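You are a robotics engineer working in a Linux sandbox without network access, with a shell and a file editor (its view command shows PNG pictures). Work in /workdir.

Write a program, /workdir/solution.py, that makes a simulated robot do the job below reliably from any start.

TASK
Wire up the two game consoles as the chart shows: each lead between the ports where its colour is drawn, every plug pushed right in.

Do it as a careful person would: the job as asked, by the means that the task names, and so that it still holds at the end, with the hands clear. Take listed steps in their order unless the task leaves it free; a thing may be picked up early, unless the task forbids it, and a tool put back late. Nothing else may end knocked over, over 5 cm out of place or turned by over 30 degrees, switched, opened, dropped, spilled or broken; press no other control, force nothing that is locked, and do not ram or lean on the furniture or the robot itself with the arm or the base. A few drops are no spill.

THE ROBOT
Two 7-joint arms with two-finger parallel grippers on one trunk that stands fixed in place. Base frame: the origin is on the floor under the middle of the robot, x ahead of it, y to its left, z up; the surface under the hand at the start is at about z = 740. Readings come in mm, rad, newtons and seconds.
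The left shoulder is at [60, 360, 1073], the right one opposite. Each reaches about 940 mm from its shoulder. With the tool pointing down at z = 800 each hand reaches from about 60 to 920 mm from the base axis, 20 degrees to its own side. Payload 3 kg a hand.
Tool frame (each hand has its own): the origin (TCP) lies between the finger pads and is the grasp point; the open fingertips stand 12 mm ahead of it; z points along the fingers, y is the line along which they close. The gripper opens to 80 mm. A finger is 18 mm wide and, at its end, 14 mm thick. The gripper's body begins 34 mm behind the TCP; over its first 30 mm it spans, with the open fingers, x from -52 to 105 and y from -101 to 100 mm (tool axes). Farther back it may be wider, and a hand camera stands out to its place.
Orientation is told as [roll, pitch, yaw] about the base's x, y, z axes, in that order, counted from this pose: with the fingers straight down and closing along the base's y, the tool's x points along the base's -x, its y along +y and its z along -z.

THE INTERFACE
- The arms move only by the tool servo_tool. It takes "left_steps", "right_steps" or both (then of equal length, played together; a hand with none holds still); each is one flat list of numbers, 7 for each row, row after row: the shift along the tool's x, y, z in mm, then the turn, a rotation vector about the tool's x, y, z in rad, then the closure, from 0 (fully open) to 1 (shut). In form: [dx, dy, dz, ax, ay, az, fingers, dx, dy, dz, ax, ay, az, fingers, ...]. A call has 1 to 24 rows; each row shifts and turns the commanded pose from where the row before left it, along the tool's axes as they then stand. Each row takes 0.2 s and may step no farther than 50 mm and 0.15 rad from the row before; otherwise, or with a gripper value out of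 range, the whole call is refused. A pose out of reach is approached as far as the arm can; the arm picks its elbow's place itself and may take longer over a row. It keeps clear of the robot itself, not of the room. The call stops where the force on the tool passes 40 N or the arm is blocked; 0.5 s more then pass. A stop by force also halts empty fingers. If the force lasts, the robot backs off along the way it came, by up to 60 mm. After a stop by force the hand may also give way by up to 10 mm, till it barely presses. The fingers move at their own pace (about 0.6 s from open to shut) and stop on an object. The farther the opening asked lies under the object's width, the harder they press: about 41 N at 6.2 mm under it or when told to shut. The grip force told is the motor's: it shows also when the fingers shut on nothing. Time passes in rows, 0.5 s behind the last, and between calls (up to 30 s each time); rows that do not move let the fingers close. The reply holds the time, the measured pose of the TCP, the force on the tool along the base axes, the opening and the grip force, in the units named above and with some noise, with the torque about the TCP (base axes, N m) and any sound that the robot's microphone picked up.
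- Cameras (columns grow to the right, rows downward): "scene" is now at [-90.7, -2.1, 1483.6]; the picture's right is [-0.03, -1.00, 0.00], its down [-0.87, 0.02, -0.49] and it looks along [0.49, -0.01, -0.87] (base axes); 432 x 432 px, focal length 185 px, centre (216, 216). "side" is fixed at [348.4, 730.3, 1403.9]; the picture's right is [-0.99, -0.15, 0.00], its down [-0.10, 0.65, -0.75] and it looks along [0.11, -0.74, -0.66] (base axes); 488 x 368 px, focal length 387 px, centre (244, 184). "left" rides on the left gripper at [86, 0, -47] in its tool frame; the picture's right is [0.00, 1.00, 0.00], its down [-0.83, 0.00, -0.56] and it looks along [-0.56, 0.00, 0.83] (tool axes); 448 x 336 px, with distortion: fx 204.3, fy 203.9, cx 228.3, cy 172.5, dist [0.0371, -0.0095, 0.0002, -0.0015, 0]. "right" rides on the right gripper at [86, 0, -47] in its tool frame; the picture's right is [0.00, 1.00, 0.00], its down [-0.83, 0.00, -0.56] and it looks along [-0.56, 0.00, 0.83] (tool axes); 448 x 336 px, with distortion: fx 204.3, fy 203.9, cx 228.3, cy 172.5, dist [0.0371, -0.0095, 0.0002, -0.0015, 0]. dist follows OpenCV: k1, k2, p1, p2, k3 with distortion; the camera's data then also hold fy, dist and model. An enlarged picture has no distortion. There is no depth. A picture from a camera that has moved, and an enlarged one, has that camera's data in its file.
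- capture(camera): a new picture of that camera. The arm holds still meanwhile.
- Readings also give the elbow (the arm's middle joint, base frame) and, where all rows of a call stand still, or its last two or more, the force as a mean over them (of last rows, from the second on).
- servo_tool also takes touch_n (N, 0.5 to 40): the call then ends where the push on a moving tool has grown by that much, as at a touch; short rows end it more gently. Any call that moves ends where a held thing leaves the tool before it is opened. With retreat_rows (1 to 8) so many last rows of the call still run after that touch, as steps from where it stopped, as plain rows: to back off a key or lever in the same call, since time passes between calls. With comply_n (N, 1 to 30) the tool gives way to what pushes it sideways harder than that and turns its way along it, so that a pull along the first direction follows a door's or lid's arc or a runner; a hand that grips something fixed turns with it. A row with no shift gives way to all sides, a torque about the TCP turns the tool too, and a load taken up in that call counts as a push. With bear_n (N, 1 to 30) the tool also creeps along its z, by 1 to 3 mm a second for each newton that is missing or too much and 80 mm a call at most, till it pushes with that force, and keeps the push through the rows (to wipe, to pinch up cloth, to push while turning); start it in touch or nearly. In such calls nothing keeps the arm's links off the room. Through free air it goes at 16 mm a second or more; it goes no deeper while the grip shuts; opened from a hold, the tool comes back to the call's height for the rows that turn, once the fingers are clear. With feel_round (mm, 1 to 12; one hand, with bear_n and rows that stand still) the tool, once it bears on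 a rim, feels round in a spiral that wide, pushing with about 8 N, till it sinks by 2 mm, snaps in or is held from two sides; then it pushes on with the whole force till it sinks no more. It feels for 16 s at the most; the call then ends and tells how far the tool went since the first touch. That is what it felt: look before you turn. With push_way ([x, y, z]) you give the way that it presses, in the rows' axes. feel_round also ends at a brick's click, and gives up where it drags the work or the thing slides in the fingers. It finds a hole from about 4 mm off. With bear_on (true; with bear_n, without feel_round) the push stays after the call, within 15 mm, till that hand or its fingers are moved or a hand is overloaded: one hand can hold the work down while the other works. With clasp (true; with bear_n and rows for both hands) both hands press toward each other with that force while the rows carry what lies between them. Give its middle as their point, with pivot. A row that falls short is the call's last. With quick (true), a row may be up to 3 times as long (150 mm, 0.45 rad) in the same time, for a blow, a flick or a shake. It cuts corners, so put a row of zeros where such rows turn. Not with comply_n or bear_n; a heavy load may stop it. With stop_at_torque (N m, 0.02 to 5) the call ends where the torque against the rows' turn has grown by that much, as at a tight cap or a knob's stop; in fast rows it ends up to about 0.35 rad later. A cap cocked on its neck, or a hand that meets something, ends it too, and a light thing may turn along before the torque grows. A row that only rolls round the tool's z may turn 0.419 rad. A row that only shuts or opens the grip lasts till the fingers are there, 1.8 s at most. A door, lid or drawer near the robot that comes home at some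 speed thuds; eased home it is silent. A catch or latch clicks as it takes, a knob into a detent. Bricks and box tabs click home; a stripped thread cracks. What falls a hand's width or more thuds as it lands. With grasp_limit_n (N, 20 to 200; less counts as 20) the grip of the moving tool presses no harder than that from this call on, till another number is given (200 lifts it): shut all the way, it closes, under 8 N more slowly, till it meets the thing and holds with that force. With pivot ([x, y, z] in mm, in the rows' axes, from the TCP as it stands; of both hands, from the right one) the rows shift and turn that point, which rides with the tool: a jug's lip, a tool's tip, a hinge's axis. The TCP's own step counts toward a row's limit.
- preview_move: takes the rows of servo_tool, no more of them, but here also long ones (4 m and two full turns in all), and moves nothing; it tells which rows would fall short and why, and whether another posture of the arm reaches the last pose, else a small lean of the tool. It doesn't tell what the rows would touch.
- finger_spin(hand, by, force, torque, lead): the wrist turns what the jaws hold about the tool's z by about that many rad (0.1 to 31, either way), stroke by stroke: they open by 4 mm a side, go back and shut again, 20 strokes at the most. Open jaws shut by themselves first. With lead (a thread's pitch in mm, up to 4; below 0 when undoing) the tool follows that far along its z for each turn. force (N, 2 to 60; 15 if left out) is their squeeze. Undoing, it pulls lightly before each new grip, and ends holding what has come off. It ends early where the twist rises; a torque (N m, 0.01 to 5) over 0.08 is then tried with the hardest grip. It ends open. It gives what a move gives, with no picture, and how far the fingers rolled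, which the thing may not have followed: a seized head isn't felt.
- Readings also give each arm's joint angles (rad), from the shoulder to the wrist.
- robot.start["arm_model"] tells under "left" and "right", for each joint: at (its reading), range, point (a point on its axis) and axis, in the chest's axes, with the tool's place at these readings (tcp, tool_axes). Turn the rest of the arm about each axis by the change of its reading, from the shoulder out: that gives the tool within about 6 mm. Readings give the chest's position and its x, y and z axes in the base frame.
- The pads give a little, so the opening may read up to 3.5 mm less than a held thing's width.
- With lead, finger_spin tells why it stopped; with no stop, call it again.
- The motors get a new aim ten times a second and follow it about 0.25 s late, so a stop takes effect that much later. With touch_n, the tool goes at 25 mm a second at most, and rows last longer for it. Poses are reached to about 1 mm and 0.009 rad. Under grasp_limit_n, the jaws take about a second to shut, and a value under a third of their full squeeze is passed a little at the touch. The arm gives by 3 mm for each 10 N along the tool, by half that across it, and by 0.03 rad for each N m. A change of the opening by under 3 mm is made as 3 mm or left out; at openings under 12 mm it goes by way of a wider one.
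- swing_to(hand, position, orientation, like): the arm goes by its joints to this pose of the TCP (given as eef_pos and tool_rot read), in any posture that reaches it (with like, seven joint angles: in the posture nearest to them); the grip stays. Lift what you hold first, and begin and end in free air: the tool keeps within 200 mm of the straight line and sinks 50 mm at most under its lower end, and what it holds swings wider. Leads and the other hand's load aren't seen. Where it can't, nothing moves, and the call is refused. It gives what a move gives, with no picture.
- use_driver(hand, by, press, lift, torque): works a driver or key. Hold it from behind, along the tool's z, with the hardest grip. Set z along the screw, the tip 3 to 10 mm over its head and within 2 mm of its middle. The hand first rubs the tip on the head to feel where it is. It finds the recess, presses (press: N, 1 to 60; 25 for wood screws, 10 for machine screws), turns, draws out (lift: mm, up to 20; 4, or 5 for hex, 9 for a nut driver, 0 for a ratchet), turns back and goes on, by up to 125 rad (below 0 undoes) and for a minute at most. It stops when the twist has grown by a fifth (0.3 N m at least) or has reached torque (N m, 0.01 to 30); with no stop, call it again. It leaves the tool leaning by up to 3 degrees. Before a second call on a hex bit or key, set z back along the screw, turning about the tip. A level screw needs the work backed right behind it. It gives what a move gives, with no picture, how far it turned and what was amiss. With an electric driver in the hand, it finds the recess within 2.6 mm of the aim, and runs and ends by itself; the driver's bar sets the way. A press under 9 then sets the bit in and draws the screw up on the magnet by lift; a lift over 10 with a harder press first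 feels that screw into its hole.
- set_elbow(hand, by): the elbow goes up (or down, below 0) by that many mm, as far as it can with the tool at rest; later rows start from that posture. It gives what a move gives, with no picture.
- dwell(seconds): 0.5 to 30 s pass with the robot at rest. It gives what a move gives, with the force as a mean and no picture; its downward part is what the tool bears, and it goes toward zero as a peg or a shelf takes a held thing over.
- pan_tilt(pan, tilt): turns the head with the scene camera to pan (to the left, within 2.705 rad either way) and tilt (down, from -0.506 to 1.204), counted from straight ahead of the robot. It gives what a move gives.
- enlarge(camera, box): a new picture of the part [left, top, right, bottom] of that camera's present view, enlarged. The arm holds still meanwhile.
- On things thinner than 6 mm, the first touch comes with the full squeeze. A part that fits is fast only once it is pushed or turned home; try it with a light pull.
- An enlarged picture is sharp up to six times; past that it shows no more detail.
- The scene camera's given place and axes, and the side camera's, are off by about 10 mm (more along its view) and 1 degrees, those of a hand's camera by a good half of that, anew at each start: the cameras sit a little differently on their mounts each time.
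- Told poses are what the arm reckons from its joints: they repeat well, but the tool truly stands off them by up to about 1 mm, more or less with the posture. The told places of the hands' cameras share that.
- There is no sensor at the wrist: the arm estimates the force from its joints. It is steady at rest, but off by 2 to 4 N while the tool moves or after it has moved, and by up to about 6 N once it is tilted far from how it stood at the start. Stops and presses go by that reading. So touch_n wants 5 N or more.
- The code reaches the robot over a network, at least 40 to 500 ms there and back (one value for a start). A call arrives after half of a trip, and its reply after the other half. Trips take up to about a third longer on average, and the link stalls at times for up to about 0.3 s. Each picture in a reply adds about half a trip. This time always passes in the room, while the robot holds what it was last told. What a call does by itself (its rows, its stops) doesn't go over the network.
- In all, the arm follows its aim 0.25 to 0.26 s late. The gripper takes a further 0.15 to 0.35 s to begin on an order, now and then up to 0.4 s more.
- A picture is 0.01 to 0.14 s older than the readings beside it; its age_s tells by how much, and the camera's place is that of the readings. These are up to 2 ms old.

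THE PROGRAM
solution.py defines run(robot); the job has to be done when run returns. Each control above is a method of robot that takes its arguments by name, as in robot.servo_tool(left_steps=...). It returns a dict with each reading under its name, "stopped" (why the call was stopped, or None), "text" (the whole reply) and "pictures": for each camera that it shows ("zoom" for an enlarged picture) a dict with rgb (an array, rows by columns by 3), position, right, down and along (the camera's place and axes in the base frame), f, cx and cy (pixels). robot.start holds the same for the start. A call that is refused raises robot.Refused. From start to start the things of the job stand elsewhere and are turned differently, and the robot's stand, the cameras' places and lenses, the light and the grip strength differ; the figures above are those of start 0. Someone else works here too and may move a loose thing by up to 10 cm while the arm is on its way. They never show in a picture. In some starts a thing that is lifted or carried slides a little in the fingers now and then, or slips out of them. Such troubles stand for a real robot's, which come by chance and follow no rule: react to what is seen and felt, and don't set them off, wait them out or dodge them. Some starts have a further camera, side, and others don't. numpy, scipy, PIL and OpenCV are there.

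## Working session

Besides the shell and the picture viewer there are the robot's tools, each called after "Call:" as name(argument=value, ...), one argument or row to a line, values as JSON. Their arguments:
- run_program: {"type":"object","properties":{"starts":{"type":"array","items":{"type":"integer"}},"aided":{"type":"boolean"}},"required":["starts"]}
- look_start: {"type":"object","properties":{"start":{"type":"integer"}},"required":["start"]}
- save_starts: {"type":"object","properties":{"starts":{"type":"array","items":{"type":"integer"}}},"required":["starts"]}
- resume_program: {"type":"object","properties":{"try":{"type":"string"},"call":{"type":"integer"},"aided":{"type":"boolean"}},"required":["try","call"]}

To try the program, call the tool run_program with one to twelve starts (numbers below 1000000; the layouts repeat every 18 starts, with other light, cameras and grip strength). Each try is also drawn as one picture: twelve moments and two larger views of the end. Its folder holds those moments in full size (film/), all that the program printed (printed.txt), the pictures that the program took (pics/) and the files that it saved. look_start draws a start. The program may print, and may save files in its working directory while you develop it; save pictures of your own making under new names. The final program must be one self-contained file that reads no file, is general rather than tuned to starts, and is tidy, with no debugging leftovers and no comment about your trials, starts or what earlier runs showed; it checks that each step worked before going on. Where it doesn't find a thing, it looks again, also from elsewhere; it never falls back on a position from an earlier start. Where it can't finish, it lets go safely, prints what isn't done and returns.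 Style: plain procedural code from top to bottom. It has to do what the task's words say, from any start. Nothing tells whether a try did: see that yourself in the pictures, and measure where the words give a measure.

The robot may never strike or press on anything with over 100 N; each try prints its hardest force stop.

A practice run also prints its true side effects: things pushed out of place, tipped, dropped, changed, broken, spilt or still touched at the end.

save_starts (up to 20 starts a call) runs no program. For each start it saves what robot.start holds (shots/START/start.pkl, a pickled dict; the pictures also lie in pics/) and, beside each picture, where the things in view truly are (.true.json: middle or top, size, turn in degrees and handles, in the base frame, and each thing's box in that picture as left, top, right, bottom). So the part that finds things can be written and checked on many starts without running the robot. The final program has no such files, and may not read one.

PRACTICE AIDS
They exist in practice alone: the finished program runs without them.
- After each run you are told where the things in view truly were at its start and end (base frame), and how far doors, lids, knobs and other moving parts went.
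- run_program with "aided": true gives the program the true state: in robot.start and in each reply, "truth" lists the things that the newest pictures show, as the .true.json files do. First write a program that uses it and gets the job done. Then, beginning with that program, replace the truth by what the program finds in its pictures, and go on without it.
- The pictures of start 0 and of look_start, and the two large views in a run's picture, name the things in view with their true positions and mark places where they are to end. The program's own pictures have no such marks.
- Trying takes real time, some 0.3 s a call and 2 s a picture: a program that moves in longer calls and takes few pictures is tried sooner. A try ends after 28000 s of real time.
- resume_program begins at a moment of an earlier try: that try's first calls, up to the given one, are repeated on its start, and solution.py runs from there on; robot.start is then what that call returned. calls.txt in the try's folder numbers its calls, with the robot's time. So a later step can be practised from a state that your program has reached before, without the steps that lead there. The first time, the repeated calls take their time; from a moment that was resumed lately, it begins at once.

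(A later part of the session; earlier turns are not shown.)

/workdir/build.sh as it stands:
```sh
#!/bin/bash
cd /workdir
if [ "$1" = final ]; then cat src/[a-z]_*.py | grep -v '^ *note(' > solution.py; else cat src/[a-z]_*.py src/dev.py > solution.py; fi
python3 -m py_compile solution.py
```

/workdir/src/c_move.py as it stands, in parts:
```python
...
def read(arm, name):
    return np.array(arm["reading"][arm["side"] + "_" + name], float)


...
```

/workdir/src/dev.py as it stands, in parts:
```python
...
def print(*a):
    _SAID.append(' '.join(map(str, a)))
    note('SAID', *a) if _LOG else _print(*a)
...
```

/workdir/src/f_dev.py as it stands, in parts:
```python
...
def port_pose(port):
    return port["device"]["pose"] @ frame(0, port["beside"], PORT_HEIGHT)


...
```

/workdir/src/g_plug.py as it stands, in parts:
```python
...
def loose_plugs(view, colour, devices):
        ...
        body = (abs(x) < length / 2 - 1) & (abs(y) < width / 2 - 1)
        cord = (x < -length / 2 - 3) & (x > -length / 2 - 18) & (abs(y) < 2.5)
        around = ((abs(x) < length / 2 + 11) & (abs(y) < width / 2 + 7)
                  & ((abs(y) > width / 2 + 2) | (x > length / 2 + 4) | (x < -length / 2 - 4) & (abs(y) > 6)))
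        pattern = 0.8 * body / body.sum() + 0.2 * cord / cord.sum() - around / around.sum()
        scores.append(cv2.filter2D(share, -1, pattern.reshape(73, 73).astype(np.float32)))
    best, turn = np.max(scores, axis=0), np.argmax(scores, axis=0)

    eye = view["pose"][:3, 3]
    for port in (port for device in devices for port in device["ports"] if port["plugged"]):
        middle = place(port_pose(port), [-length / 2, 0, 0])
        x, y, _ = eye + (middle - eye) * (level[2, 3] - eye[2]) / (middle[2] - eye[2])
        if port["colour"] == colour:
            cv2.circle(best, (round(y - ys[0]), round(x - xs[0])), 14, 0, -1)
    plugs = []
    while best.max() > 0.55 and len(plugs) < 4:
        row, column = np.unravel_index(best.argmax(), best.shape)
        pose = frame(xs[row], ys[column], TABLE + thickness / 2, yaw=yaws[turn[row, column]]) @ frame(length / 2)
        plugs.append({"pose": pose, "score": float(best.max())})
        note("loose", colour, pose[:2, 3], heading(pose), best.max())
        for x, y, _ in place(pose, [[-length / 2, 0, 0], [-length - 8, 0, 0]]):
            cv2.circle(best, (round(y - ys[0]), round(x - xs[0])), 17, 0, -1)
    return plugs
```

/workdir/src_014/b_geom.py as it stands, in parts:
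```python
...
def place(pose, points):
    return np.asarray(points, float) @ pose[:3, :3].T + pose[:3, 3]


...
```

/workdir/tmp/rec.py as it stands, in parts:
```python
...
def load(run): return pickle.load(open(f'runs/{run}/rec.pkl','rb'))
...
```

View /workdir/tmp/m.png

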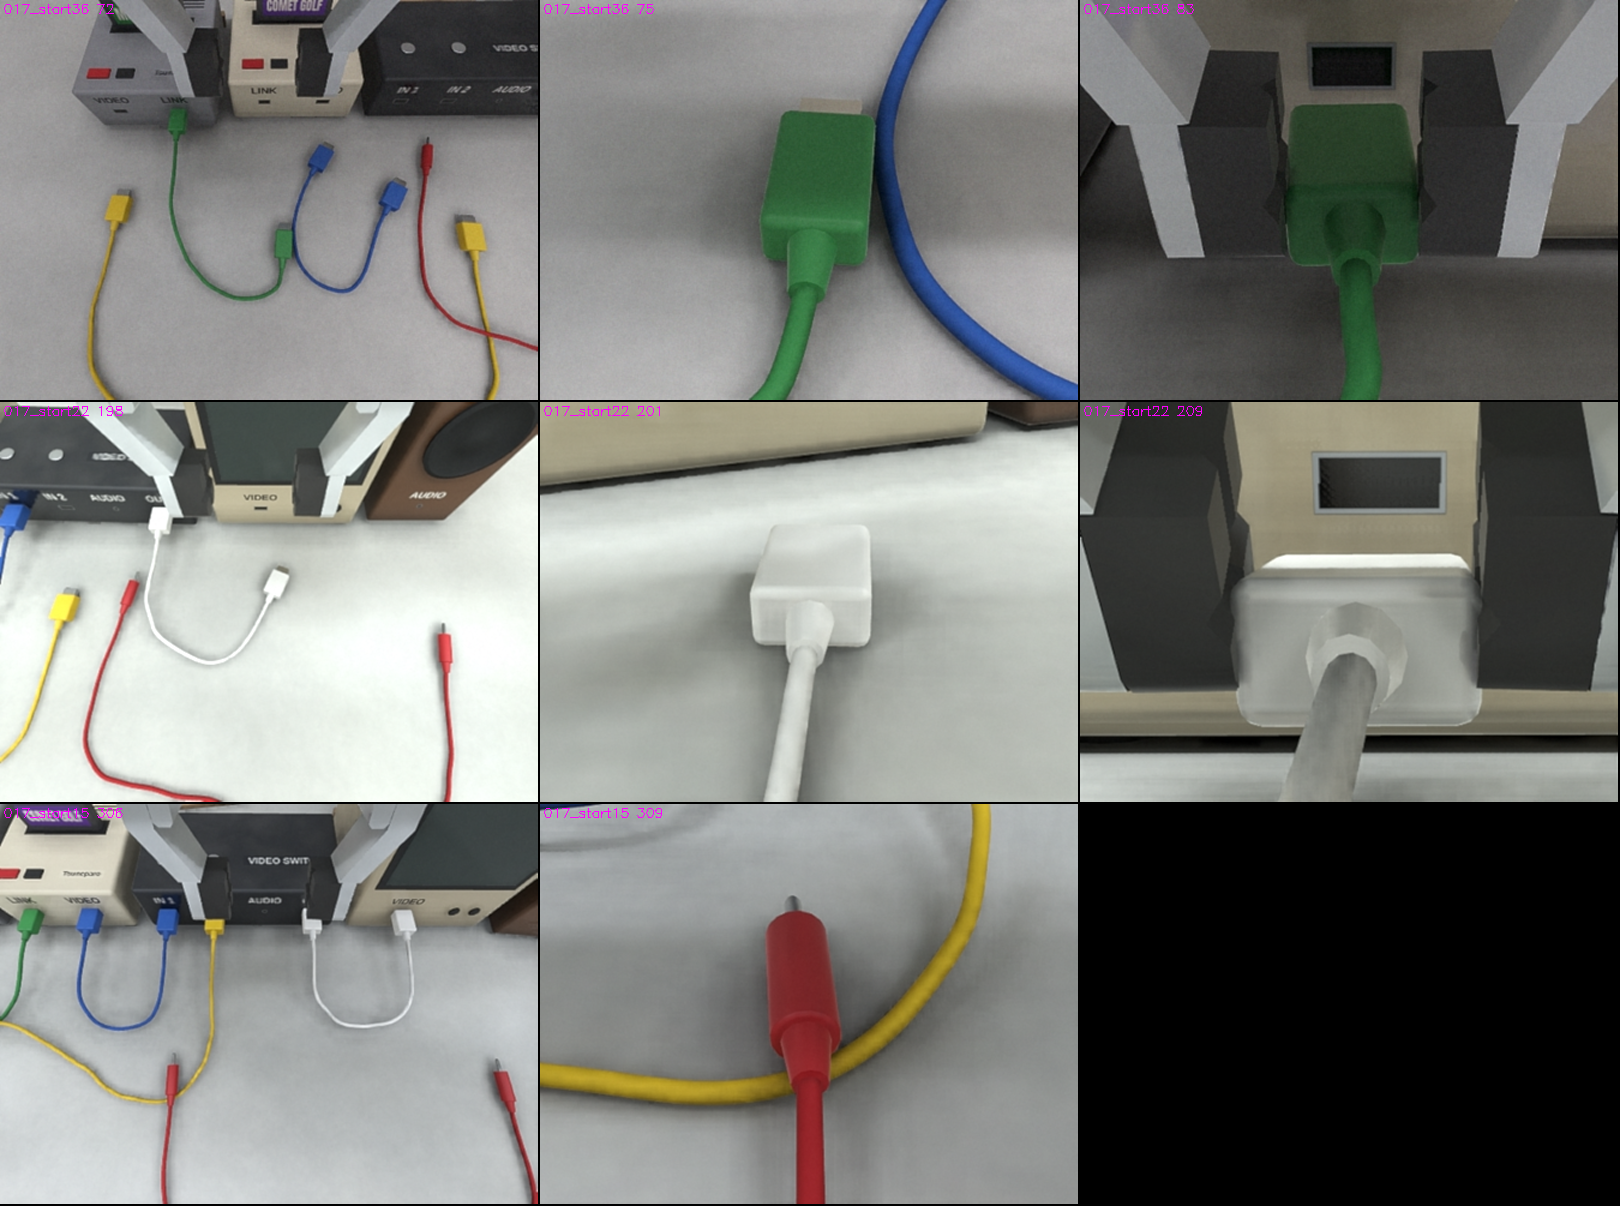

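```bash
cd /workdir; python3 - <<'E'
p='src/g_plug.py';s=open(p).read()
old=s[s.index('    eye = view["pose"][:3, 3]\n    for port in'):s.index('    plugs = []\n')]
new='''    eye = view["pose"][:3, 3]
    seated = [port for device in devices for port in device["ports"] if port["plugged"] and port["colour"] == colour]
    for point in (place(port_pose(port), [-back, 0, 0]) for port in seated for back in (15, 27, 39)):
        x, y, _ = eye + (point - eye) * (level[2, 3] - eye[2]) / (point[2] - eye[2])
        cv2.circle(best, (round(y - ys[0]), round(x - xs[0])), 14, 0, -1)
'''
open(p,'w').write(s.replace(old,new))
E
./build.sh; cat > tmp/jump.py <<'E'
import sys,glob; sys.path[:0]=['/workdir','/workdir/tmp']
import rec,numpy as np
for d in sorted(sum([glob.glob(f'runs/{r}*') for r in sys.argv[1:]],[])):
    st,R=rec.load(d[5:]);prev={};last=st;out=[];plast=st
    for i,(n,kw,r) in enumerate(R):
        if isinstance(r,str): continue
        if 'left_eef_pos' in r: plast,last=last,r
        T={}
        for x in r.get('truth',[]): T.setdefault(x['name'],[]).append(np.array(x['centre']))
        H=np.array([q[s+'_eef_pos'] for q in(last,plast) for s in('left','right')])
        for k,v in T.items():
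            if 'lead' in k: continue
            for p in v:
                if k in prev and len(prev[k])>=len(v) and len(prev[k])==(2 if 'plug' in k else 1):
                    j=min(prev[k],key=lambda q:np.linalg.norm(q-p));dd=np.linalg.norm(j-p)
                    if dd>15 and np.linalg.norm(H-p,axis=1).min()>45 and np.linalg.norm(H-j,axis=1).min()>45: out.append(f'{i+1}:{k} {j.astype(int)}>{p.astype(int)}')
            if len(v)==(2 if 'plug' in k else 1): prev[k]=v
    print(d[5:],'; '.join(out)[:330])
E
python3 tmp/jump.py 015 017
```

```text
015_start1 49:green plug [373 101 746]>[382 114 746]
015_start10 
015_start13 
015_start17 183:yellow plug [427   5 749]>[449 -29 749]; 215:yellow plug [461 -40 749]>[468 -95 749]; 215:red plug [492 -58 746]>[ 491 -123  746]
015_start18 
015_start2 
015_start3 
015_start5 49:green plug [413 225 745]>[426 213 745]; 176:white plug [541 -77 746]>[ 537 -101  746]
015_start6 
015_start7 
015_start8 
015_start9 
017_start1 49:green plug [373 101 746]>[382 114 746]; 291:green plug [499 311 775]>[461 284 773]; 291:grey console [599 351 791]>[551 343 790]
017_start11 
017_start12 124:blue plug [474 -44 746]>[488 -29 747]
017_start14 49:green plug [537 199 745]>[553 184 745]
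017_start15 
017_start19 
017_start21 
017_start22 
017_start27 
017_start31 
017_start34 49:green plug [608 232 745]>[625 227 745]
017_start36 
```

```bash
cd /workdir; sed -i 's/for i,(n,kw,r) in enumerate(R):/for i,(n,kw,r) in enumerate([(0,0,st)]+R,-1):/' tmp/jump.py; python3 tmp/jump.py 014 015 017 | awk 'NF>1' | cut -c1-260; python3 - <<'E'
import sys; sys.path[:0]=['/workdir/tmp']
import os; os.chdir('/workdir')
import rec
st,R=rec.load('017_start11'); print(sorted({x['name'] for n,k,r in R if not isinstance(r,str) for x in r.get('truth',[])})); print([ (x['name'],x['centre']) for x in st['truth'] if 'plug' not in x['name'] and 'lead' not in x['name']])
E
```

```text
014_start16 45:green plug [608 232 745]>[624 229 745]
015_start1 49:green plug [373 101 746]>[382 114 746]
015_start17 183:yellow plug [427   5 749]>[449 -29 749]; 215:yellow plug [461 -40 749]>[468 -95 749]; 215:red plug [492 -58 746]>[ 491 -123  746]
015_start5 49:green plug [413 225 745]>[426 213 745]; 176:white plug [541 -77 746]>[ 537 -101  746]
017_start1 49:green plug [373 101 746]>[382 114 746]; 291:green plug [499 311 775]>[461 284 773]; 291:grey console [599 351 791]>[551 343 790]
017_start12 124:blue plug [474 -44 746]>[488 -29 747]
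017_start14 49:green plug [537 199 745]>[553 184 745]
017_start34 49:green plug [608 232 745]>[625 227 745]
['blue lead', 'blue plug', 'cream console', 'green lead', 'green plug', 'grey console', 'red lead', 'red plug', 'small monitor', 'speaker', 'video switch', 'white lead', 'white plug', 'yellow lead', 'yellow plug']
[('small monitor', [775.0, -218.0, 841.0])]
```

Call:
run_program(
  starts=[1,14,37,38,39,41,42,43,44,46,53,45],
  aided=true,
)

```text
start 1: the program ran to its end; ended at 589 s after 417 calls; force stops 0; side effects: none; picture: runs/021_start1/film.png
truly, at the start (base frame, mm): yellow lead middle [285.0, 198.0, 742.0]; yellow plug middle [443.0, 379.0, 746.0], turned -96.0 degrees; yellow plug middle [405.0, -9.0, 746.0], turned -96.0 degrees; green lead middle [317.0, 183.0, 744.0]; green plug middle [414.0, 192.0, 745.0], turned -116.0 degrees; green plug middle [373.0, 101.0, 746.0], turned -116.0 degrees; blue lead middle [354.0, 101.0, 743.0]; blue plug middle [441.0, 141.0, 746.0], turned -95.0 degrees; blue plug middle [434.0, 48.0, 746.0], turned -94.0 degrees; red lead middle [291.0, -282.0, 742.0]; red plug middle [421.0, -94.0, 746.0], turned -87.0 degrees; red plug middle [442.0, -453.0, 746.0], turned -87.0 degrees; white lead middle [377.0, -190.0, 743.0]; white plug middle [462.0, -136.0, 746.0], turned -91.0 degrees; white plug middle [460.0, -247.0, 746.0], turned -91.0 degrees; cream console middle [594.0, 178.0, 790.0], turned -88.0 degrees
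truly, at the end (base frame, mm): yellow lead middle [366.0, 188.0, 750.0]; yellow plug middle [509.0, 384.0, 774.0], turned -86.0 degrees; yellow plug middle [509.0, -10.0, 774.0], turned -90.0 degrees; green lead middle [418.0, 266.0, 761.0]; green plug middle [509.0, 315.0, 774.0], turned -90.0 degrees; green plug middle [491.0, 210.0, 774.0], turned -88.0 degrees; blue lead middle [419.0, 88.0, 762.0]; blue plug middle [494.0, 140.0, 774.0], turned -89.0 degrees; blue plug middle [509.0, 47.0, 773.0], turned -89.0 degrees; red lead middle [369.0, -256.0, 751.0]; red plug middle [511.0, -70.0, 774.0], turned -90.0 degrees; red plug middle [512.0, -430.0, 774.0], turned -90.0 degrees; white lead middle [417.0, -176.0, 762.0]; white plug middle [510.0, -127.0, 774.0], turned -90.0 degrees; white plug middle [490.0, -235.0, 774.0], turned -90.0 degrees; speaker middle [591.0, -430.0, 826.0], turned -90.0 degrees
0 remarks; ['All ten plugs are home.']

start 14: the program ran to its end; ended at 587 s after 379 calls; force stops 0; side effects: none; picture: runs/021_start14/film.png
truly, at the start (base frame, mm): yellow lead middle [478.0, 183.0, 742.0]; yellow plug middle [632.0, 369.0, 746.0], turned -93.0 degrees; yellow plug middle [608.0, -20.0, 746.0], turned -93.0 degrees; green lead middle [460.0, 263.0, 745.0]; green plug middle [549.0, 294.0, 745.0], turned -103.0 degrees; green plug middle [537.0, 199.0, 745.0], turned -101.0 degrees; blue lead middle [501.0, 70.0, 743.0]; blue plug middle [578.0, 127.0, 746.0], turned -82.0 degrees; blue plug middle [590.0, 35.0, 746.0], turned -82.0 degrees; red lead middle [529.0, -223.0, 743.0]; red plug middle [675.0, -51.0, 746.0], turned -89.0 degrees; red plug middle [667.0, -410.0, 746.0], turned -93.0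 degrees; white lead middle [529.0, -141.0, 744.0]; white plug middle [630.0, -125.0, 746.0], turned -115.0 degrees; white plug middle [583.0, -226.0, 746.0], turned -115.0 degrees; small monitor middle [825.0, -268.0, 841.0], turned -90.0 degrees
truly, at the end (base frame, mm): yellow lead middle [561.0, 184.0, 750.0]; yellow plug middle [699.0, 385.0, 774.0], turned -83.0 degrees; yellow plug middle [710.0, -9.0, 774.0], turned -90.0 degrees; green lead middle [615.0, 267.0, 762.0]; green plug middle [706.0, 316.0, 774.0], turned -85.0 degrees; green plug middle [690.0, 213.0, 774.0], turned -92.0 degrees; blue lead middle [617.0, 90.0, 762.0]; blue plug middle [687.0, 143.0, 774.0], turned -91.0 degrees; blue plug middle [710.0, 47.0, 774.0], turned -90.0 degrees; red lead middle [592.0, -249.0, 751.0]; red plug middle [711.0, -70.0, 774.0], turned -90.0 degrees; red plug middle [712.0, -430.0, 774.0], turned -90.0 degrees; white lead middle [627.0, -183.0, 758.0]; white plug middle [710.0, -126.0, 774.0], turned -90.0 degrees; white plug middle [709.0, -237.0, 774.0], turned -90.0 degrees; speaker middle [791.0, -430.0, 826.0], turned -90.0 degrees
0 remarks; ['All ten plugs are home.']

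start 37: the program ran to its end; ended at 613 s after 386 calls; force stops 0; side effects: none; picture: runs/021_start37/film.png
truly, at the start (base frame, mm): yellow lead middle [285.0, 198.0, 742.0]; yellow plug middle [443.0, 379.0, 746.0], turned -96.0 degrees; yellow plug middle [405.0, -9.0, 746.0], turned -96.0 degrees; green lead middle [317.0, 183.0, 744.0]; green plug middle [413.0, 192.0, 745.0], turned -116.0 degrees; green plug middle [373.0, 101.0, 746.0], turned -115.0 degrees; blue lead middle [354.0, 101.0, 743.0]; blue plug middle [441.0, 141.0, 746.0], turned -95.0 degrees; blue plug middle [434.0, 48.0, 746.0], turned -94.0 degrees; red lead middle [291.0, -282.0, 742.0]; red plug middle [421.0, -94.0, 746.0], turned -87.0 degrees; red plug middle [442.0, -453.0, 746.0], turned -87.0 degrees; white lead middle [377.0, -190.0, 743.0]; white plug middle [462.0, -136.0, 746.0], turned -91.0 degrees; white plug middle [461.0, -247.0, 746.0], turned -91.0 degrees; small monitor middle [606.0, -265.0, 841.0], turned -90.0 degrees
truly, at the end (base frame, mm): yellow lead middle [354.0, 185.0, 750.0]; yellow plug middle [486.0, 380.0, 774.0], turned -86.0 degrees; yellow plug middle [509.0, -10.0, 774.0], turned -90.0 degrees; green lead middle [409.0, 257.0, 762.0]; green plug middle [492.0, 310.0, 774.0], turned -86.0 degrees; green plug middle [492.0, 209.0, 773.0], turned -88.0 degrees; blue lead middle [419.0, 89.0, 762.0]; blue plug middle [495.0, 140.0, 774.0], turned -89.0 degrees; blue plug middle [509.0, 47.0, 773.0], turned -89.0 degrees; red lead middle [369.0, -255.0, 751.0]; red plug middle [511.0, -70.0, 774.0], turned -90.0 degrees; red plug middle [512.0, -430.0, 774.0], turned -90.0 degrees; white lead middle [416.0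, -176.0, 763.0]; white plug middle [510.0, -127.0, 774.0], turned -91.0 degrees; white plug middle [490.0, -235.0, 774.0], turned -91.0 degrees; speaker middle [591.0, -430.0, 826.0], turned -90.0 degrees
0 remarks; ['All ten plugs are home.']

start 38: the program ran to its end; ended at 768 s after 555 calls; force stops 0; side effects: none; picture: runs/021_start38/film.png
truly, at the start (base frame, mm): yellow lead middle [347.0, 132.0, 740.0]; yellow plug middle [438.0, 354.0, 746.0], turned -77.0 degrees; yellow plug middle [527.0, -26.0, 746.0], turned -77.0 degrees; green lead middle [403.0, 224.0, 743.0]; green plug middle [464.0, 301.0, 745.0], turned -69.0 degrees; green plug middle [500.0, 208.0, 745.0], turned -69.0 degrees; blue lead middle [467.0, 118.0, 743.0]; blue plug middle [557.0, 150.0, 746.0], turned -100.0 degrees; blue plug middle [542.0, 58.0, 746.0], turned -100.0 degrees; red lead middle [384.0, -239.0, 742.0]; red plug middle [566.0, -101.0, 746.0], turned -105.0 degrees; red plug middle [473.0, -449.0, 746.0], turned -105.0 degrees; white lead middle [454.0, -265.0, 743.0]; white plug middle [511.0, -181.0, 746.0], turned -67.0 degrees; white plug middle [554.0, -284.0, 746.0], turned -67.0 degrees; small monitor middle [725.0, -268.0, 841.0], turned -90.0 degrees
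truly, at the end (base frame, mm): yellow lead middle [467.0, 179.0, 750.0]; yellow plug middle [609.0, 380.0, 774.0], turned -89.0 degrees; yellow plug middle [610.0, -9.0, 774.0], turned -90.0 degrees; green lead middle [526.0, 261.0, 762.0]; green plug middle [610.0, 310.0, 774.0], turned -90.0 degrees; green plug middle [609.0, 210.0, 774.0], turned -90.0 degrees; blue lead middle [527.0, 93.0, 763.0]; blue plug middle [609.0, 140.0, 774.0], turned -90.0 degrees; blue plug middle [610.0, 47.0, 774.0], turned -90.0 degrees; red lead middle [469.0, -244.0, 751.0]; red plug middle [611.0, -70.0, 774.0], turned -90.0 degrees; red plug middle [606.0, -442.0, 775.0], turned -96.0 degrees; white lead middle [527.0, -181.0, 758.0]; white plug middle [609.0, -126.0, 773.0], turned -91.0 degrees; white plug middle [608.0, -238.0, 774.0], turned -90.0 degrees; speaker middle [686.0, -450.0, 826.0], turned -96.0 degrees
5 remarks; ['All ten plugs are home.']

start 39: the program ran to its end; ended at 522 s after 387 calls; force stops 0; side effects: none; picture: runs/021_start39/film.png
truly, at the start (base frame, mm): yellow lead middle [312.0, 224.0, 742.0]; yellow plug middle [452.0, 427.0, 746.0], turned -81.0 degrees; yellow plug middle [463.0, 38.0, 746.0], turned -89.0 degrees; green lead middle [321.0, 305.0, 743.0]; green plug middle [406.0, 351.0, 745.0], turned -92.0 degrees; green plug middle [403.0, 251.0, 745.0], turned -94.0 degrees; blue lead middle [360.0, 165.0, 743.0]; blue plug middle [455.0, 169.0, 746.0], turned -117.0 degrees; blue plug middle [413.0, 86.0, 746.0], turned -117.0 degrees; red lead middle [326.0, -199.0, 742.0]; red plug middle [476.0, -27.0, 746.0], turned -93.0 degrees; red plug middle [456.0, -386.0, 746.0], turned -93.0 degrees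; white lead middle [325.0, -161.0, 745.0]; white plug middle [376.0, -77.0, 746.0], turned -69.0 degrees; white plug middle [429.0, -181.0, 746.0], turned -69.0 degrees; small monitor middle [611.0, -217.0, 841.0], turned -92.0 degrees
truly, at the end (base frame, mm): yellow lead middle [367.0, 231.0, 750.0]; yellow plug middle [510.0, 430.0, 773.0], turned -90.0 degrees; yellow plug middle [510.0, 40.0, 774.0], turned -90.0 degrees; green lead middle [426.0, 311.0, 763.0]; green plug middle [510.0, 360.0, 774.0], turned -90.0 degrees; green plug middle [509.0, 260.0, 774.0], turned -90.0 degrees; blue lead middle [426.0, 143.0, 762.0]; blue plug middle [508.0, 190.0, 774.0], turned -91.0 degrees; blue plug middle [510.0, 97.0, 774.0], turned -90.0 degrees; red lead middle [359.0, -199.0, 751.0]; red plug middle [512.0, -20.0, 774.0], turned -90.0 degrees; red plug middle [492.0, -382.0, 774.0], turned -90.0 degrees; white lead middle [419.0, -125.0, 762.0]; white plug middle [510.0, -76.0, 774.0], turned -91.0 degrees; white plug middle [496.0, -183.0, 774.0], turned -92.0 degrees; speaker middle [571.0, -382.0, 826.0], turned -90.0 degrees
0 remarks; ['All ten plugs are home.']

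start 41: the program ran to its end; ended at 576 s after 406 calls; force stops 0; side effects: none; picture: runs/021_start41/film.png
truly, at the start (base frame, mm): yellow lead middle [325.0, 210.0, 720.0]; yellow plug middle [473.0, 393.0, 746.0], turned -94.0 degrees; yellow plug middle [443.0, 4.0, 746.0], turned -95.0 degrees; green lead middle [341.0, 292.0, 743.0]; green plug middle [433.0, 323.0, 745.0], turned -102.0 degrees; green plug middle [413.0, 225.0, 745.0], turned -102.0 degrees; blue lead middle [395.0, 98.0, 743.0]; blue plug middle [468.0, 160.0, 746.0], turned -79.0 degrees; blue plug middle [486.0, 69.0, 746.0], turned -79.0 degrees; red lead middle [407.0, -189.0, 742.0]; red plug middle [577.0, -15.0, 746.0], turned -100.0 degrees; red plug middle [513.0, -370.0, 746.0], turned -100.0 degrees; white lead middle [475.0, -28.0, 746.0]; white plug middle [569.0, 31.0, 746.0], turned -104.0 degrees; white plug middle [541.0, -77.0, 746.0], turned -104.0 degrees; small monitor middle [725.0, -218.0, 841.0], turned -90.0 degrees
truly, at the end (base frame, mm): yellow lead middle [453.0, 222.0, 750.0]; yellow plug middle [589.0, 425.0, 774.0], turned -78.0 degrees; yellow plug middle [609.0, 40.0, 774.0], turned -90.0 degrees; green lead middle [523.0, 301.0, 762.0]; green plug middle [604.0, 357.0, 774.0], turned -78.0 degrees; green plug middle [610.0, 260.0, 774.0], turned -90.0 degrees; blue lead middle [526.0, 143.0, 762.0]; blue plug middle [609.0, 190.0, 774.0], turned -90.0 degrees; blue plug middle [609.0, 97.0, 773.0], turned -90.0 degrees; red lead middle [471.0, -215.0, 751.0]; red plug middle [612.0, -20.0, 774.0], turned -90.0 degrees; red plug middle [609.0, -383.0, 774.0], turned -86.0 degrees; white lead middle [532.0, -156.0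, 766.0]; white plug middle [609.0, -76.0, 773.0], turned -90.0 degrees; white plug middle [609.0, -188.0, 774.0], turned -90.0 degrees; speaker middle [688.0, -379.0, 826.0], turned -87.0 degrees
0 remarks; ['All ten plugs are home.']

start 42: the program ran to its end; ended at 791 s after 591 calls; force stops 4, the hardest at 53 N; side effects: none; picture: runs/021_start42/film.png
truly, at the start (base frame, mm): yellow lead middle [448.0, 150.0, 740.0]; yellow plug middle [550.0, 367.0, 746.0], turned -80.0 degrees; yellow plug middle [620.0, -17.0, 746.0], turned -80.0 degrees; green lead middle [555.0, 236.0, 743.0]; green plug middle [638.0, 287.0, 745.0], turned -89.0 degrees; green plug middle [640.0, 187.0, 745.0], turned -89.0 degrees; blue lead middle [525.0, 64.0, 743.0]; blue plug middle [596.0, 128.0, 746.0], turned -77.0 degrees; blue plug middle [616.0, 38.0, 746.0], turned -77.0 degrees; red lead middle [503.0, -226.0, 742.0]; red plug middle [653.0, -54.0, 746.0], turned -93.0 degrees; red plug middle [633.0, -414.0, 746.0], turned -93.0 degrees; white lead middle [544.0, -202.0, 743.0]; white plug middle [610.0, -125.0, 746.0], turned -73.0 degrees; white plug middle [642.0, -231.0, 746.0], turned -73.0 degrees; small monitor middle [825.0, -268.0, 841.0], turned -90.0 degrees
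truly, at the end (base frame, mm): yellow lead middle [567.0, 181.0, 749.0]; yellow plug middle [709.0, 380.0, 774.0], turned -90.0 degrees; yellow plug middle [708.0, -9.0, 772.0], turned -90.0 degrees; green lead middle [626.0, 260.0, 762.0]; green plug middle [709.0, 310.0, 774.0], turned -90.0 degrees; green plug middle [710.0, 210.0, 774.0], turned -90.0 degrees; blue lead middle [627.0, 94.0, 755.0]; blue plug middle [709.0, 140.0, 773.0], turned -91.0 degrees; blue plug middle [709.0, 47.0, 772.0], turned -90.0 degrees; red lead middle [570.0, -244.0, 751.0]; red plug middle [711.0, -70.0, 774.0], turned -89.0 degrees; red plug middle [712.0, -430.0, 774.0], turned -90.0 degrees; white lead middle [597.0, -160.0, 752.0]; white plug middle [709.0, -126.0, 773.0], turned -91.0 degrees; white plug middle [646.0, -228.0, 746.0], turned -97.0 degrees; speaker middle [791.0, -430.0, 826.0], turned -90.0 degrees
17 remarks; ['Not done: monitor VIDEO']

start 43: the program ran to its end; ended at 735 s after 431 calls; force stops 0; side effects: none; picture: runs/021_start43/film.png
truly, at the start (base frame, mm): yellow lead middle [377.0, 247.0, 742.0]; yellow plug middle [569.0, 391.0, 746.0], turned -107.0 degrees; yellow plug middle [452.0, 19.0, 746.0], turned -107.0 degrees; green lead middle [407.0, 293.0, 743.0]; green plug middle [496.0, 333.0, 745.0], turned -96.0 degrees; green plug middle [486.0, 234.0, 745.0], turned -96.0 degrees; blue lead middle [455.0, 103.0, 743.0]; blue plug middle [520.0, 174.0, 746.0], turned -71.0 degrees; blue plug middle [549.0, 85.0, 746.0], turned -71.0 degrees; red lead middle [393.0, -179.0, 742.0]; red plug middle [564.0, -28.0, 746.0], turned -101.0 degrees; red plug middle [498.0, -381.0, 746.0], turned -101.0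 degrees; white lead middle [443.0, -110.0, 743.0]; white plug middle [538.0, -76.0, 746.0], turned -104.0 degrees; white plug middle [512.0, -184.0, 746.0], turned -104.0 degrees; small monitor middle [725.0, -218.0, 841.0], turned -90.0 degrees
truly, at the end (base frame, mm): yellow lead middle [468.0, 240.0, 750.0]; yellow plug middle [610.0, 430.0, 774.0], turned -90.0 degrees; yellow plug middle [610.0, 40.0, 774.0], turned -90.0 degrees; green lead middle [526.0, 311.0, 761.0]; green plug middle [610.0, 360.0, 774.0], turned -90.0 degrees; green plug middle [608.0, 260.0, 774.0], turned -90.0 degrees; blue lead middle [527.0, 143.0, 762.0]; blue plug middle [609.0, 190.0, 774.0], turned -90.0 degrees; blue plug middle [610.0, 97.0, 773.0], turned -90.0 degrees; red lead middle [471.0, -193.0, 751.0]; red plug middle [613.0, -20.0, 774.0], turned -90.0 degrees; red plug middle [613.0, -382.0, 774.0], turned -91.0 degrees; white lead middle [526.0, -132.0, 763.0]; white plug middle [610.0, -77.0, 774.0], turned -90.0 degrees; white plug middle [609.0, -188.0, 774.0], turned -90.0 degrees; speaker middle [691.0, -383.0, 826.0], turned -90.0 degrees
1 remarks; ['All ten plugs are home.']

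start 44: the program ran to its end; ended at 615 s after 454 calls; force stops 0; side effects: none; picture: runs/021_start44/film.png
truly, at the start (base frame, mm): yellow lead middle [454.0, 130.0, 742.0]; yellow plug middle [606.0, 315.0, 746.0], turned -94.0 degrees; yellow plug middle [580.0, -74.0, 746.0], turned -94.0 degrees; green lead middle [489.0, 175.0, 743.0]; green plug middle [570.0, 230.0, 745.0], turned -87.0 degrees; green plug middle [576.0, 130.0, 745.0], turned -87.0 degrees; blue lead middle [503.0, 56.0, 743.0]; blue plug middle [598.0, 64.0, 746.0], turned -115.0 degrees; blue plug middle [559.0, -21.0, 746.0], turned -115.0 degrees; red lead middle [393.0, -302.0, 727.0]; red plug middle [526.0, -120.0, 746.0], turned -87.0 degrees; red plug middle [537.0, -474.0, 746.0], turned -89.0 degrees; white lead middle [517.0, -239.0, 743.0]; white plug middle [601.0, -183.0, 746.0], turned -90.0 degrees; white plug middle [602.0, -294.0, 746.0], turned -90.0 degrees; small monitor middle [764.0, -320.0, 841.0], turned -91.0 degrees
truly, at the end (base frame, mm): yellow lead middle [516.0, 135.0, 750.0]; yellow plug middle [660.0, 330.0, 774.0], turned -89.0 degrees; yellow plug middle [660.0, -59.0, 774.0], turned -91.0 degrees; green lead middle [576.0, 210.0, 762.0]; green plug middle [660.0, 260.0, 774.0], turned -90.0 degrees; green plug middle [660.0, 160.0, 774.0], turned -90.0 degrees; blue lead middle [577.0, 43.0, 762.0]; blue plug middle [660.0, 90.0, 774.0], turned -90.0 degrees; blue plug middle [660.0, -3.0, 773.0], turned -90.0 degrees; red lead middle [521.0, -295.0, 752.0]; red plug middle [662.0, -120.0, 774.0], turned -90.0 degrees; red plug middle [661.0, -488.0, 775.0], turned -91.0 degrees; white lead middle [570.0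, -229.0, 763.0]; white plug middle [660.0, -176.0, 774.0], turned -90.0 degrees; white plug middle [649.0, -287.0, 774.0], turned -92.0 degrees; speaker middle [741.0, -488.0, 826.0], turned -90.0 degrees
2 remarks; ['All ten plugs are home.']

start 46: the program ran to its end; ended at 545 s after 405 calls; force stops 0; side effects: none; picture: runs/021_start46/film.png
truly, at the start (base frame, mm): yellow lead middle [318.0, 139.0, 719.0]; yellow plug middle [432.0, 347.0, 746.0], turned -84.0 degrees; yellow plug middle [469.0, -41.0, 746.0], turned -86.0 degrees; green lead middle [430.0, 295.0, 743.0]; green plug middle [530.0, 324.0, 745.0], turned -111.0 degrees; green plug middle [494.0, 231.0, 745.0], turned -111.0 degrees; blue lead middle [421.0, 27.0, 743.0]; blue plug middle [482.0, 101.0, 746.0], turned -69.0 degrees; blue plug middle [516.0, 15.0, 746.0], turned -69.0 degrees; red lead middle [404.0, -244.0, 742.0]; red plug middle [541.0, -46.0, 746.0], turned -90.0 degrees; red plug middle [542.0, -405.0, 746.0], turned -90.0 degrees; white lead middle [453.0, -158.0, 743.0]; white plug middle [539.0, -104.0, 746.0], turned -91.0 degrees; white plug middle [537.0, -215.0, 746.0], turned -91.0 degrees; cream console middle [684.0, 176.0, 790.0], turned -93.0 degrees
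truly, at the end (base frame, mm): yellow lead middle [455.0, 178.0, 750.0]; yellow plug middle [602.0, 387.0, 774.0], turned -81.0 degrees; yellow plug middle [595.0, -10.0, 774.0], turned -90.0 degrees; green lead middle [513.0, 261.0, 762.0]; green plug middle [606.0, 320.0, 773.0], turned -87.0 degrees; green plug middle [586.0, 216.0, 774.0], turned -92.0 degrees; blue lead middle [507.0, 94.0, 762.0]; blue plug middle [582.0, 146.0, 774.0], turned -93.0 degrees; blue plug middle [597.0, 47.0, 774.0], turned -90.0 degrees; red lead middle [454.0, -256.0, 751.0]; red plug middle [598.0, -70.0, 774.0], turned -90.0 degrees; red plug middle [593.0, -437.0, 774.0], turned -99.0 degrees; white lead middle [519.0, -185.0, 763.0]; white plug middle [595.0, -127.0, 773.0], turned -91.0 degrees; white plug middle [609.0, -238.0, 775.0], turned -90.0 degrees; speaker middle [671.0, -449.0, 826.0], turned -99.0 degrees
0 remarks; ['All ten plugs are home.']

start 53: the program ran to its end; ended at 647 s after 446 calls; force stops 0; side effects: none; picture: runs/021_start53/film.png
truly, at the start (base frame, mm): yellow lead middle [302.0, 212.0, 741.0]; yellow plug middle [460.0, 392.0, 746.0], turned -96.0 degrees; yellow plug middle [423.0, 4.0, 747.0], turned -97.0 degrees; green lead middle [411.0, 248.0, 743.0]; green plug middle [464.0, 330.0, 745.0], turned -63.0 degrees; green plug middle [509.0, 241.0, 745.0], turned -63.0 degrees; blue lead middle [407.0, 153.0, 743.0]; blue plug middle [498.0, 184.0, 746.0], turned -100.0 degrees; blue plug middle [481.0, 92.0, 746.0], turned -100.0 degrees; red lead middle [336.0, -217.0, 742.0]; red plug middle [481.0, -41.0, 746.0], turned -92.0 degrees; red plug middle [470.0, -401.0, 746.0], turned -92.0 degrees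; white lead middle [419.0, -24.0, 744.0]; white plug middle [512.0, 25.0, 746.0], turned -94.0 degrees; white plug middle [495.0, -86.0, 746.0], turned -92.0 degrees; small monitor middle [675.0, -218.0, 841.0], turned -90.0 degrees
truly, at the end (base frame, mm): yellow lead middle [429.0, 215.0, 750.0]; yellow plug middle [560.0, 430.0, 774.0], turned -90.0 degrees; yellow plug middle [560.0, 40.0, 774.0], turned -90.0 degrees; green lead middle [476.0, 311.0, 762.0]; green plug middle [559.0, 360.0, 774.0], turned -90.0 degrees; green plug middle [560.0, 260.0, 774.0], turned -90.0 degrees; blue lead middle [477.0, 143.0, 763.0]; blue plug middle [560.0, 190.0, 774.0], turned -90.0 degrees; blue plug middle [560.0, 97.0, 774.0], turned -90.0 degrees; red lead middle [444.0, -167.0, 753.0]; red plug middle [563.0, -20.0, 774.0], turned -90.0 degrees; red plug middle [544.0, -382.0, 774.0], turned -90.0 degrees; white lead middle [478.0, -124.0, 758.0]; white plug middle [560.0, -77.0, 773.0], turned -90.0 degrees; white plug middle [559.0, -187.0, 774.0], turned -92.0 degrees; speaker middle [624.0, -383.0, 826.0], turned -90.0 degrees
5 remarks; ['All ten plugs are home.']

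start 45: the program ran to its end; ended at 570 s after 394 calls; force stops 0; side effects: none; picture: runs/021_start45/film.png
truly, at the start (base frame, mm): yellow lead middle [289.0, 213.0, 742.0]; yellow plug middle [451.0, 391.0, 746.0], turned -94.0 degrees; yellow plug middle [407.0, 4.0, 746.0], turned -97.0 degrees; green lead middle [286.0, 262.0, 745.0]; green plug middle [369.0, 317.0, 745.0], turned -85.0 degrees; green plug middle [371.0, 217.0, 745.0], turned -86.0 degrees; blue lead middle [331.0, 118.0, 743.0]; blue plug middle [410.0, 172.0, 746.0], turned -85.0 degrees; blue plug middle [419.0, 79.0, 746.0], turned -85.0 degrees; red lead middle [281.0, -247.0, 742.0]; red plug middle [396.0, -50.0, 746.0], turned -82.0 degrees; red plug middle [443.0, -407.0, 746.0], turned -82.0 degrees; white lead middle [374.0, -150.0, 743.0]; white plug middle [475.0, -142.0, 746.0], turned -119.0 degrees; white plug middle [421.0, -240.0, 746.0], turned -119.0 degrees; cream console middle [610.0, 175.0, 790.0], turned -90.0 degrees
truly, at the end (base frame, mm): yellow lead middle [359.0, 192.0, 750.0]; yellow plug middle [490.0, 386.0, 774.0], turned -89.0 degrees; yellow plug middle [510.0, -10.0, 774.0], turned -90.0 degrees; green lead middle [417.0, 259.0, 763.0]; green plug middle [491.0, 316.0, 774.0], turned -89.0 degrees; green plug middle [509.0, 210.0, 774.0], turned -89.0 degrees; blue lead middle [426.0, 94.0, 762.0]; blue plug middle [509.0, 140.0, 774.0], turned -91.0 degrees; blue plug middle [509.0, 47.0, 773.0], turned -90.0 degrees; red lead middle [365.0, -244.0, 751.0]; red plug middle [512.0, -70.0, 774.0], turned -90.0 degrees; red plug middle [507.0, -434.0, 774.0], turned -98.0 degrees; white lead middle [413.0, -175.0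, 762.0]; white plug middle [510.0, -127.0, 774.0], turned -91.0 degrees; white plug middle [482.0, -237.0, 774.0], turned -91.0 degrees; speaker middle [585.0, -444.0, 826.0], turned -97.0 degrees
0 remarks; ['All ten plugs are home.']
```

```bash
cd /workdir; for s in 42 38 43 44 53; do echo "== $s"; grep -E 'STOPPED|REFUSED|Traceback|SAID| off ' runs/021_start$s/log.txt | cut -c1-170; done
```

```text
== 42
[205] SAID At the monitor VIDEO: the white plug is not where it seemed to be.
[215] SAID At the monitor VIDEO: the white plug is not where it seemed to be.
[232] off 11.45 [ 0.71  1.19 -0.02  0.95 -0.16  0.85  0.79]
[233] STOPPED servo_tool stopped in row 2 (right hand): the force on the tool passed its limit at 44 N (the readings are from after the stop); the commanded pose is now t
[233] SAID At the monitor VIDEO: the right hand was stopped: stopped in row 2 (right hand): the force on the tool passed its limit at 44 N (the readings are from after th
[246] SAID At the monitor VIDEO: the white plug is not where it seemed to be.
[413] off 14.98 [ 0.83  0.85 -0.36  1.82 -0.05  0.07  0.68]
[414] STOPPED servo_tool stopped in row 2 (right hand): the force on the tool passed its limit at 49 N (the readings are from after the stop); the commanded pose is now t
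[414] SAID At the monitor VIDEO: the right hand was stopped: stopped in row 2 (right hand): the force on the tool passed its limit at 49 N (the readings are from after th
[428] SAID At the monitor VIDEO: the white plug is not where it seemed to be.
[445] off 15.97 [ 0.81  0.88 -0.3   1.72 -0.22  0.12  0.75]
[446] STOPPED servo_tool stopped in row 2 (right hand): the force on the tool passed its limit at 53 N (the readings are from after the stop); the commanded pose is now t
[446] SAID At the monitor VIDEO: the right hand was stopped: stopped in row 2 (right hand): the force on the tool passed its limit at 53 N (the readings are from after th
[458] SAID At the monitor VIDEO: the plug lies where it cannot be taken.
[476] SAID At the monitor VIDEO: the plug lies where it cannot be taken.
[489] SAID At the monitor VIDEO: the white plug is not where it seemed to be.
[505] SAID At the monitor VIDEO: the white plug is not where it seemed to be.
[517] SAID At the monitor VIDEO: the plug lies where it cannot be taken.
[544] off 13.20 [ 0.89  0.91 -0.36  1.73  0.11  0.09  0.49]
[545] STOPPED servo_tool stopped in row 2 (right hand): the force on the tool passed its limit at 50 N (the readings are from after the stop); the commanded pose is now t
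[545] SAID At the monitor VIDEO: the right hand was stopped: stopped in row 2 (right hand): the force on the tool passed its limit at 50 N (the readings are from after th
[559] SAID At the monitor VIDEO: the white plug is not where it seemed to be.
[571] SAID At the monitor VIDEO: the plug lies where it cannot be taken.
[587] off 10.88 [ 0.85  1.23 -0.27  0.91  0.13  0.88  0.74]
[588] off 10.34 [ 0.84  1.23 -0.27  0.9   0.13  0.89  0.74]
[588] SAID At the monitor VIDEO: the right hand did not get where it was sent.
[589] off 21.53 [ 0.85  1.16 -0.26  1.    0.13  0.85  0.72]
[589] SAID While letting go: the right hand did not get where it was sent.
[591] SAID Not done: monitor VIDEO
== 38
[250] SAID At the grey console VIDEO: the yellow plug has slid in the fingers.
[252] STOPPED servo_tool stopped in row 14 (left hand): the force on the tool changed by as much as was asked; the commanded pose now lies on the row's line, as far along
[370] SAID At the speaker AUDIO: the red plug has slid in the fingers.
[437] SAID At the speaker AUDIO: the plug in the speaker AUDIO port is not home.
[468] SAID At the speaker AUDIO: the plug in the speaker AUDIO port is not home.
[499] SAID At the speaker AUDIO: the plug in the speaker AUDIO port is not home.
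[538] off 3.74 [-2.   -0.85  2.05  2.38  2.02  0.53 -1.42]
[555] SAID All ten plugs are home.
== 43
[396] SAID At the speaker AUDIO: the plug in the speaker AUDIO port is not home.
[431] SAID All ten plugs are home.
== 44
[393] SAID At the speaker AUDIO: the plug in the speaker AUDIO port is not home.
[419] off 3.98 [-0.52  0.52  0.39  2.35  0.55 -0.24 -0.72]
[422] SAID At the speaker AUDIO: the plug in the speaker AUDIO port is not home.
[454] SAID All ten plugs are home.
== 53
[275] SAID At the switch IN 2: the yellow plug is not where it seemed to be.
[289] SAID At the switch IN 2: the yellow plug is not where it seemed to be.
[303] off 3.88 [ 0.62  0.58  0.2   2.09 -0.55  0.34  0.88]
[305] SAID At the switch IN 2: the yellow plug is not where it seemed to be.
[316] off 99.20 [ 0.61  0.78  0.56  1.33 -0.17  1.25  1.11]
[317] off 662.93 [ 0.61  0.78  0.56  1.33 -0.17  1.25  1.11]
[317] SAID While parking: the right hand did not get where it was sent.
[319] off 96.22 [ 0.68  0.77  0.46  1.26 -0.13  1.28  1.08]
[319] SAID At the switch IN 2: the right hand did not get where it was sent.
[329] STOPPED servo_tool stopped in row 11 (right hand): the force on the tool changed by as much as was asked; the commanded pose now lies on the row's line, as far alon
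[446] SAID All ten plugs are home.
```

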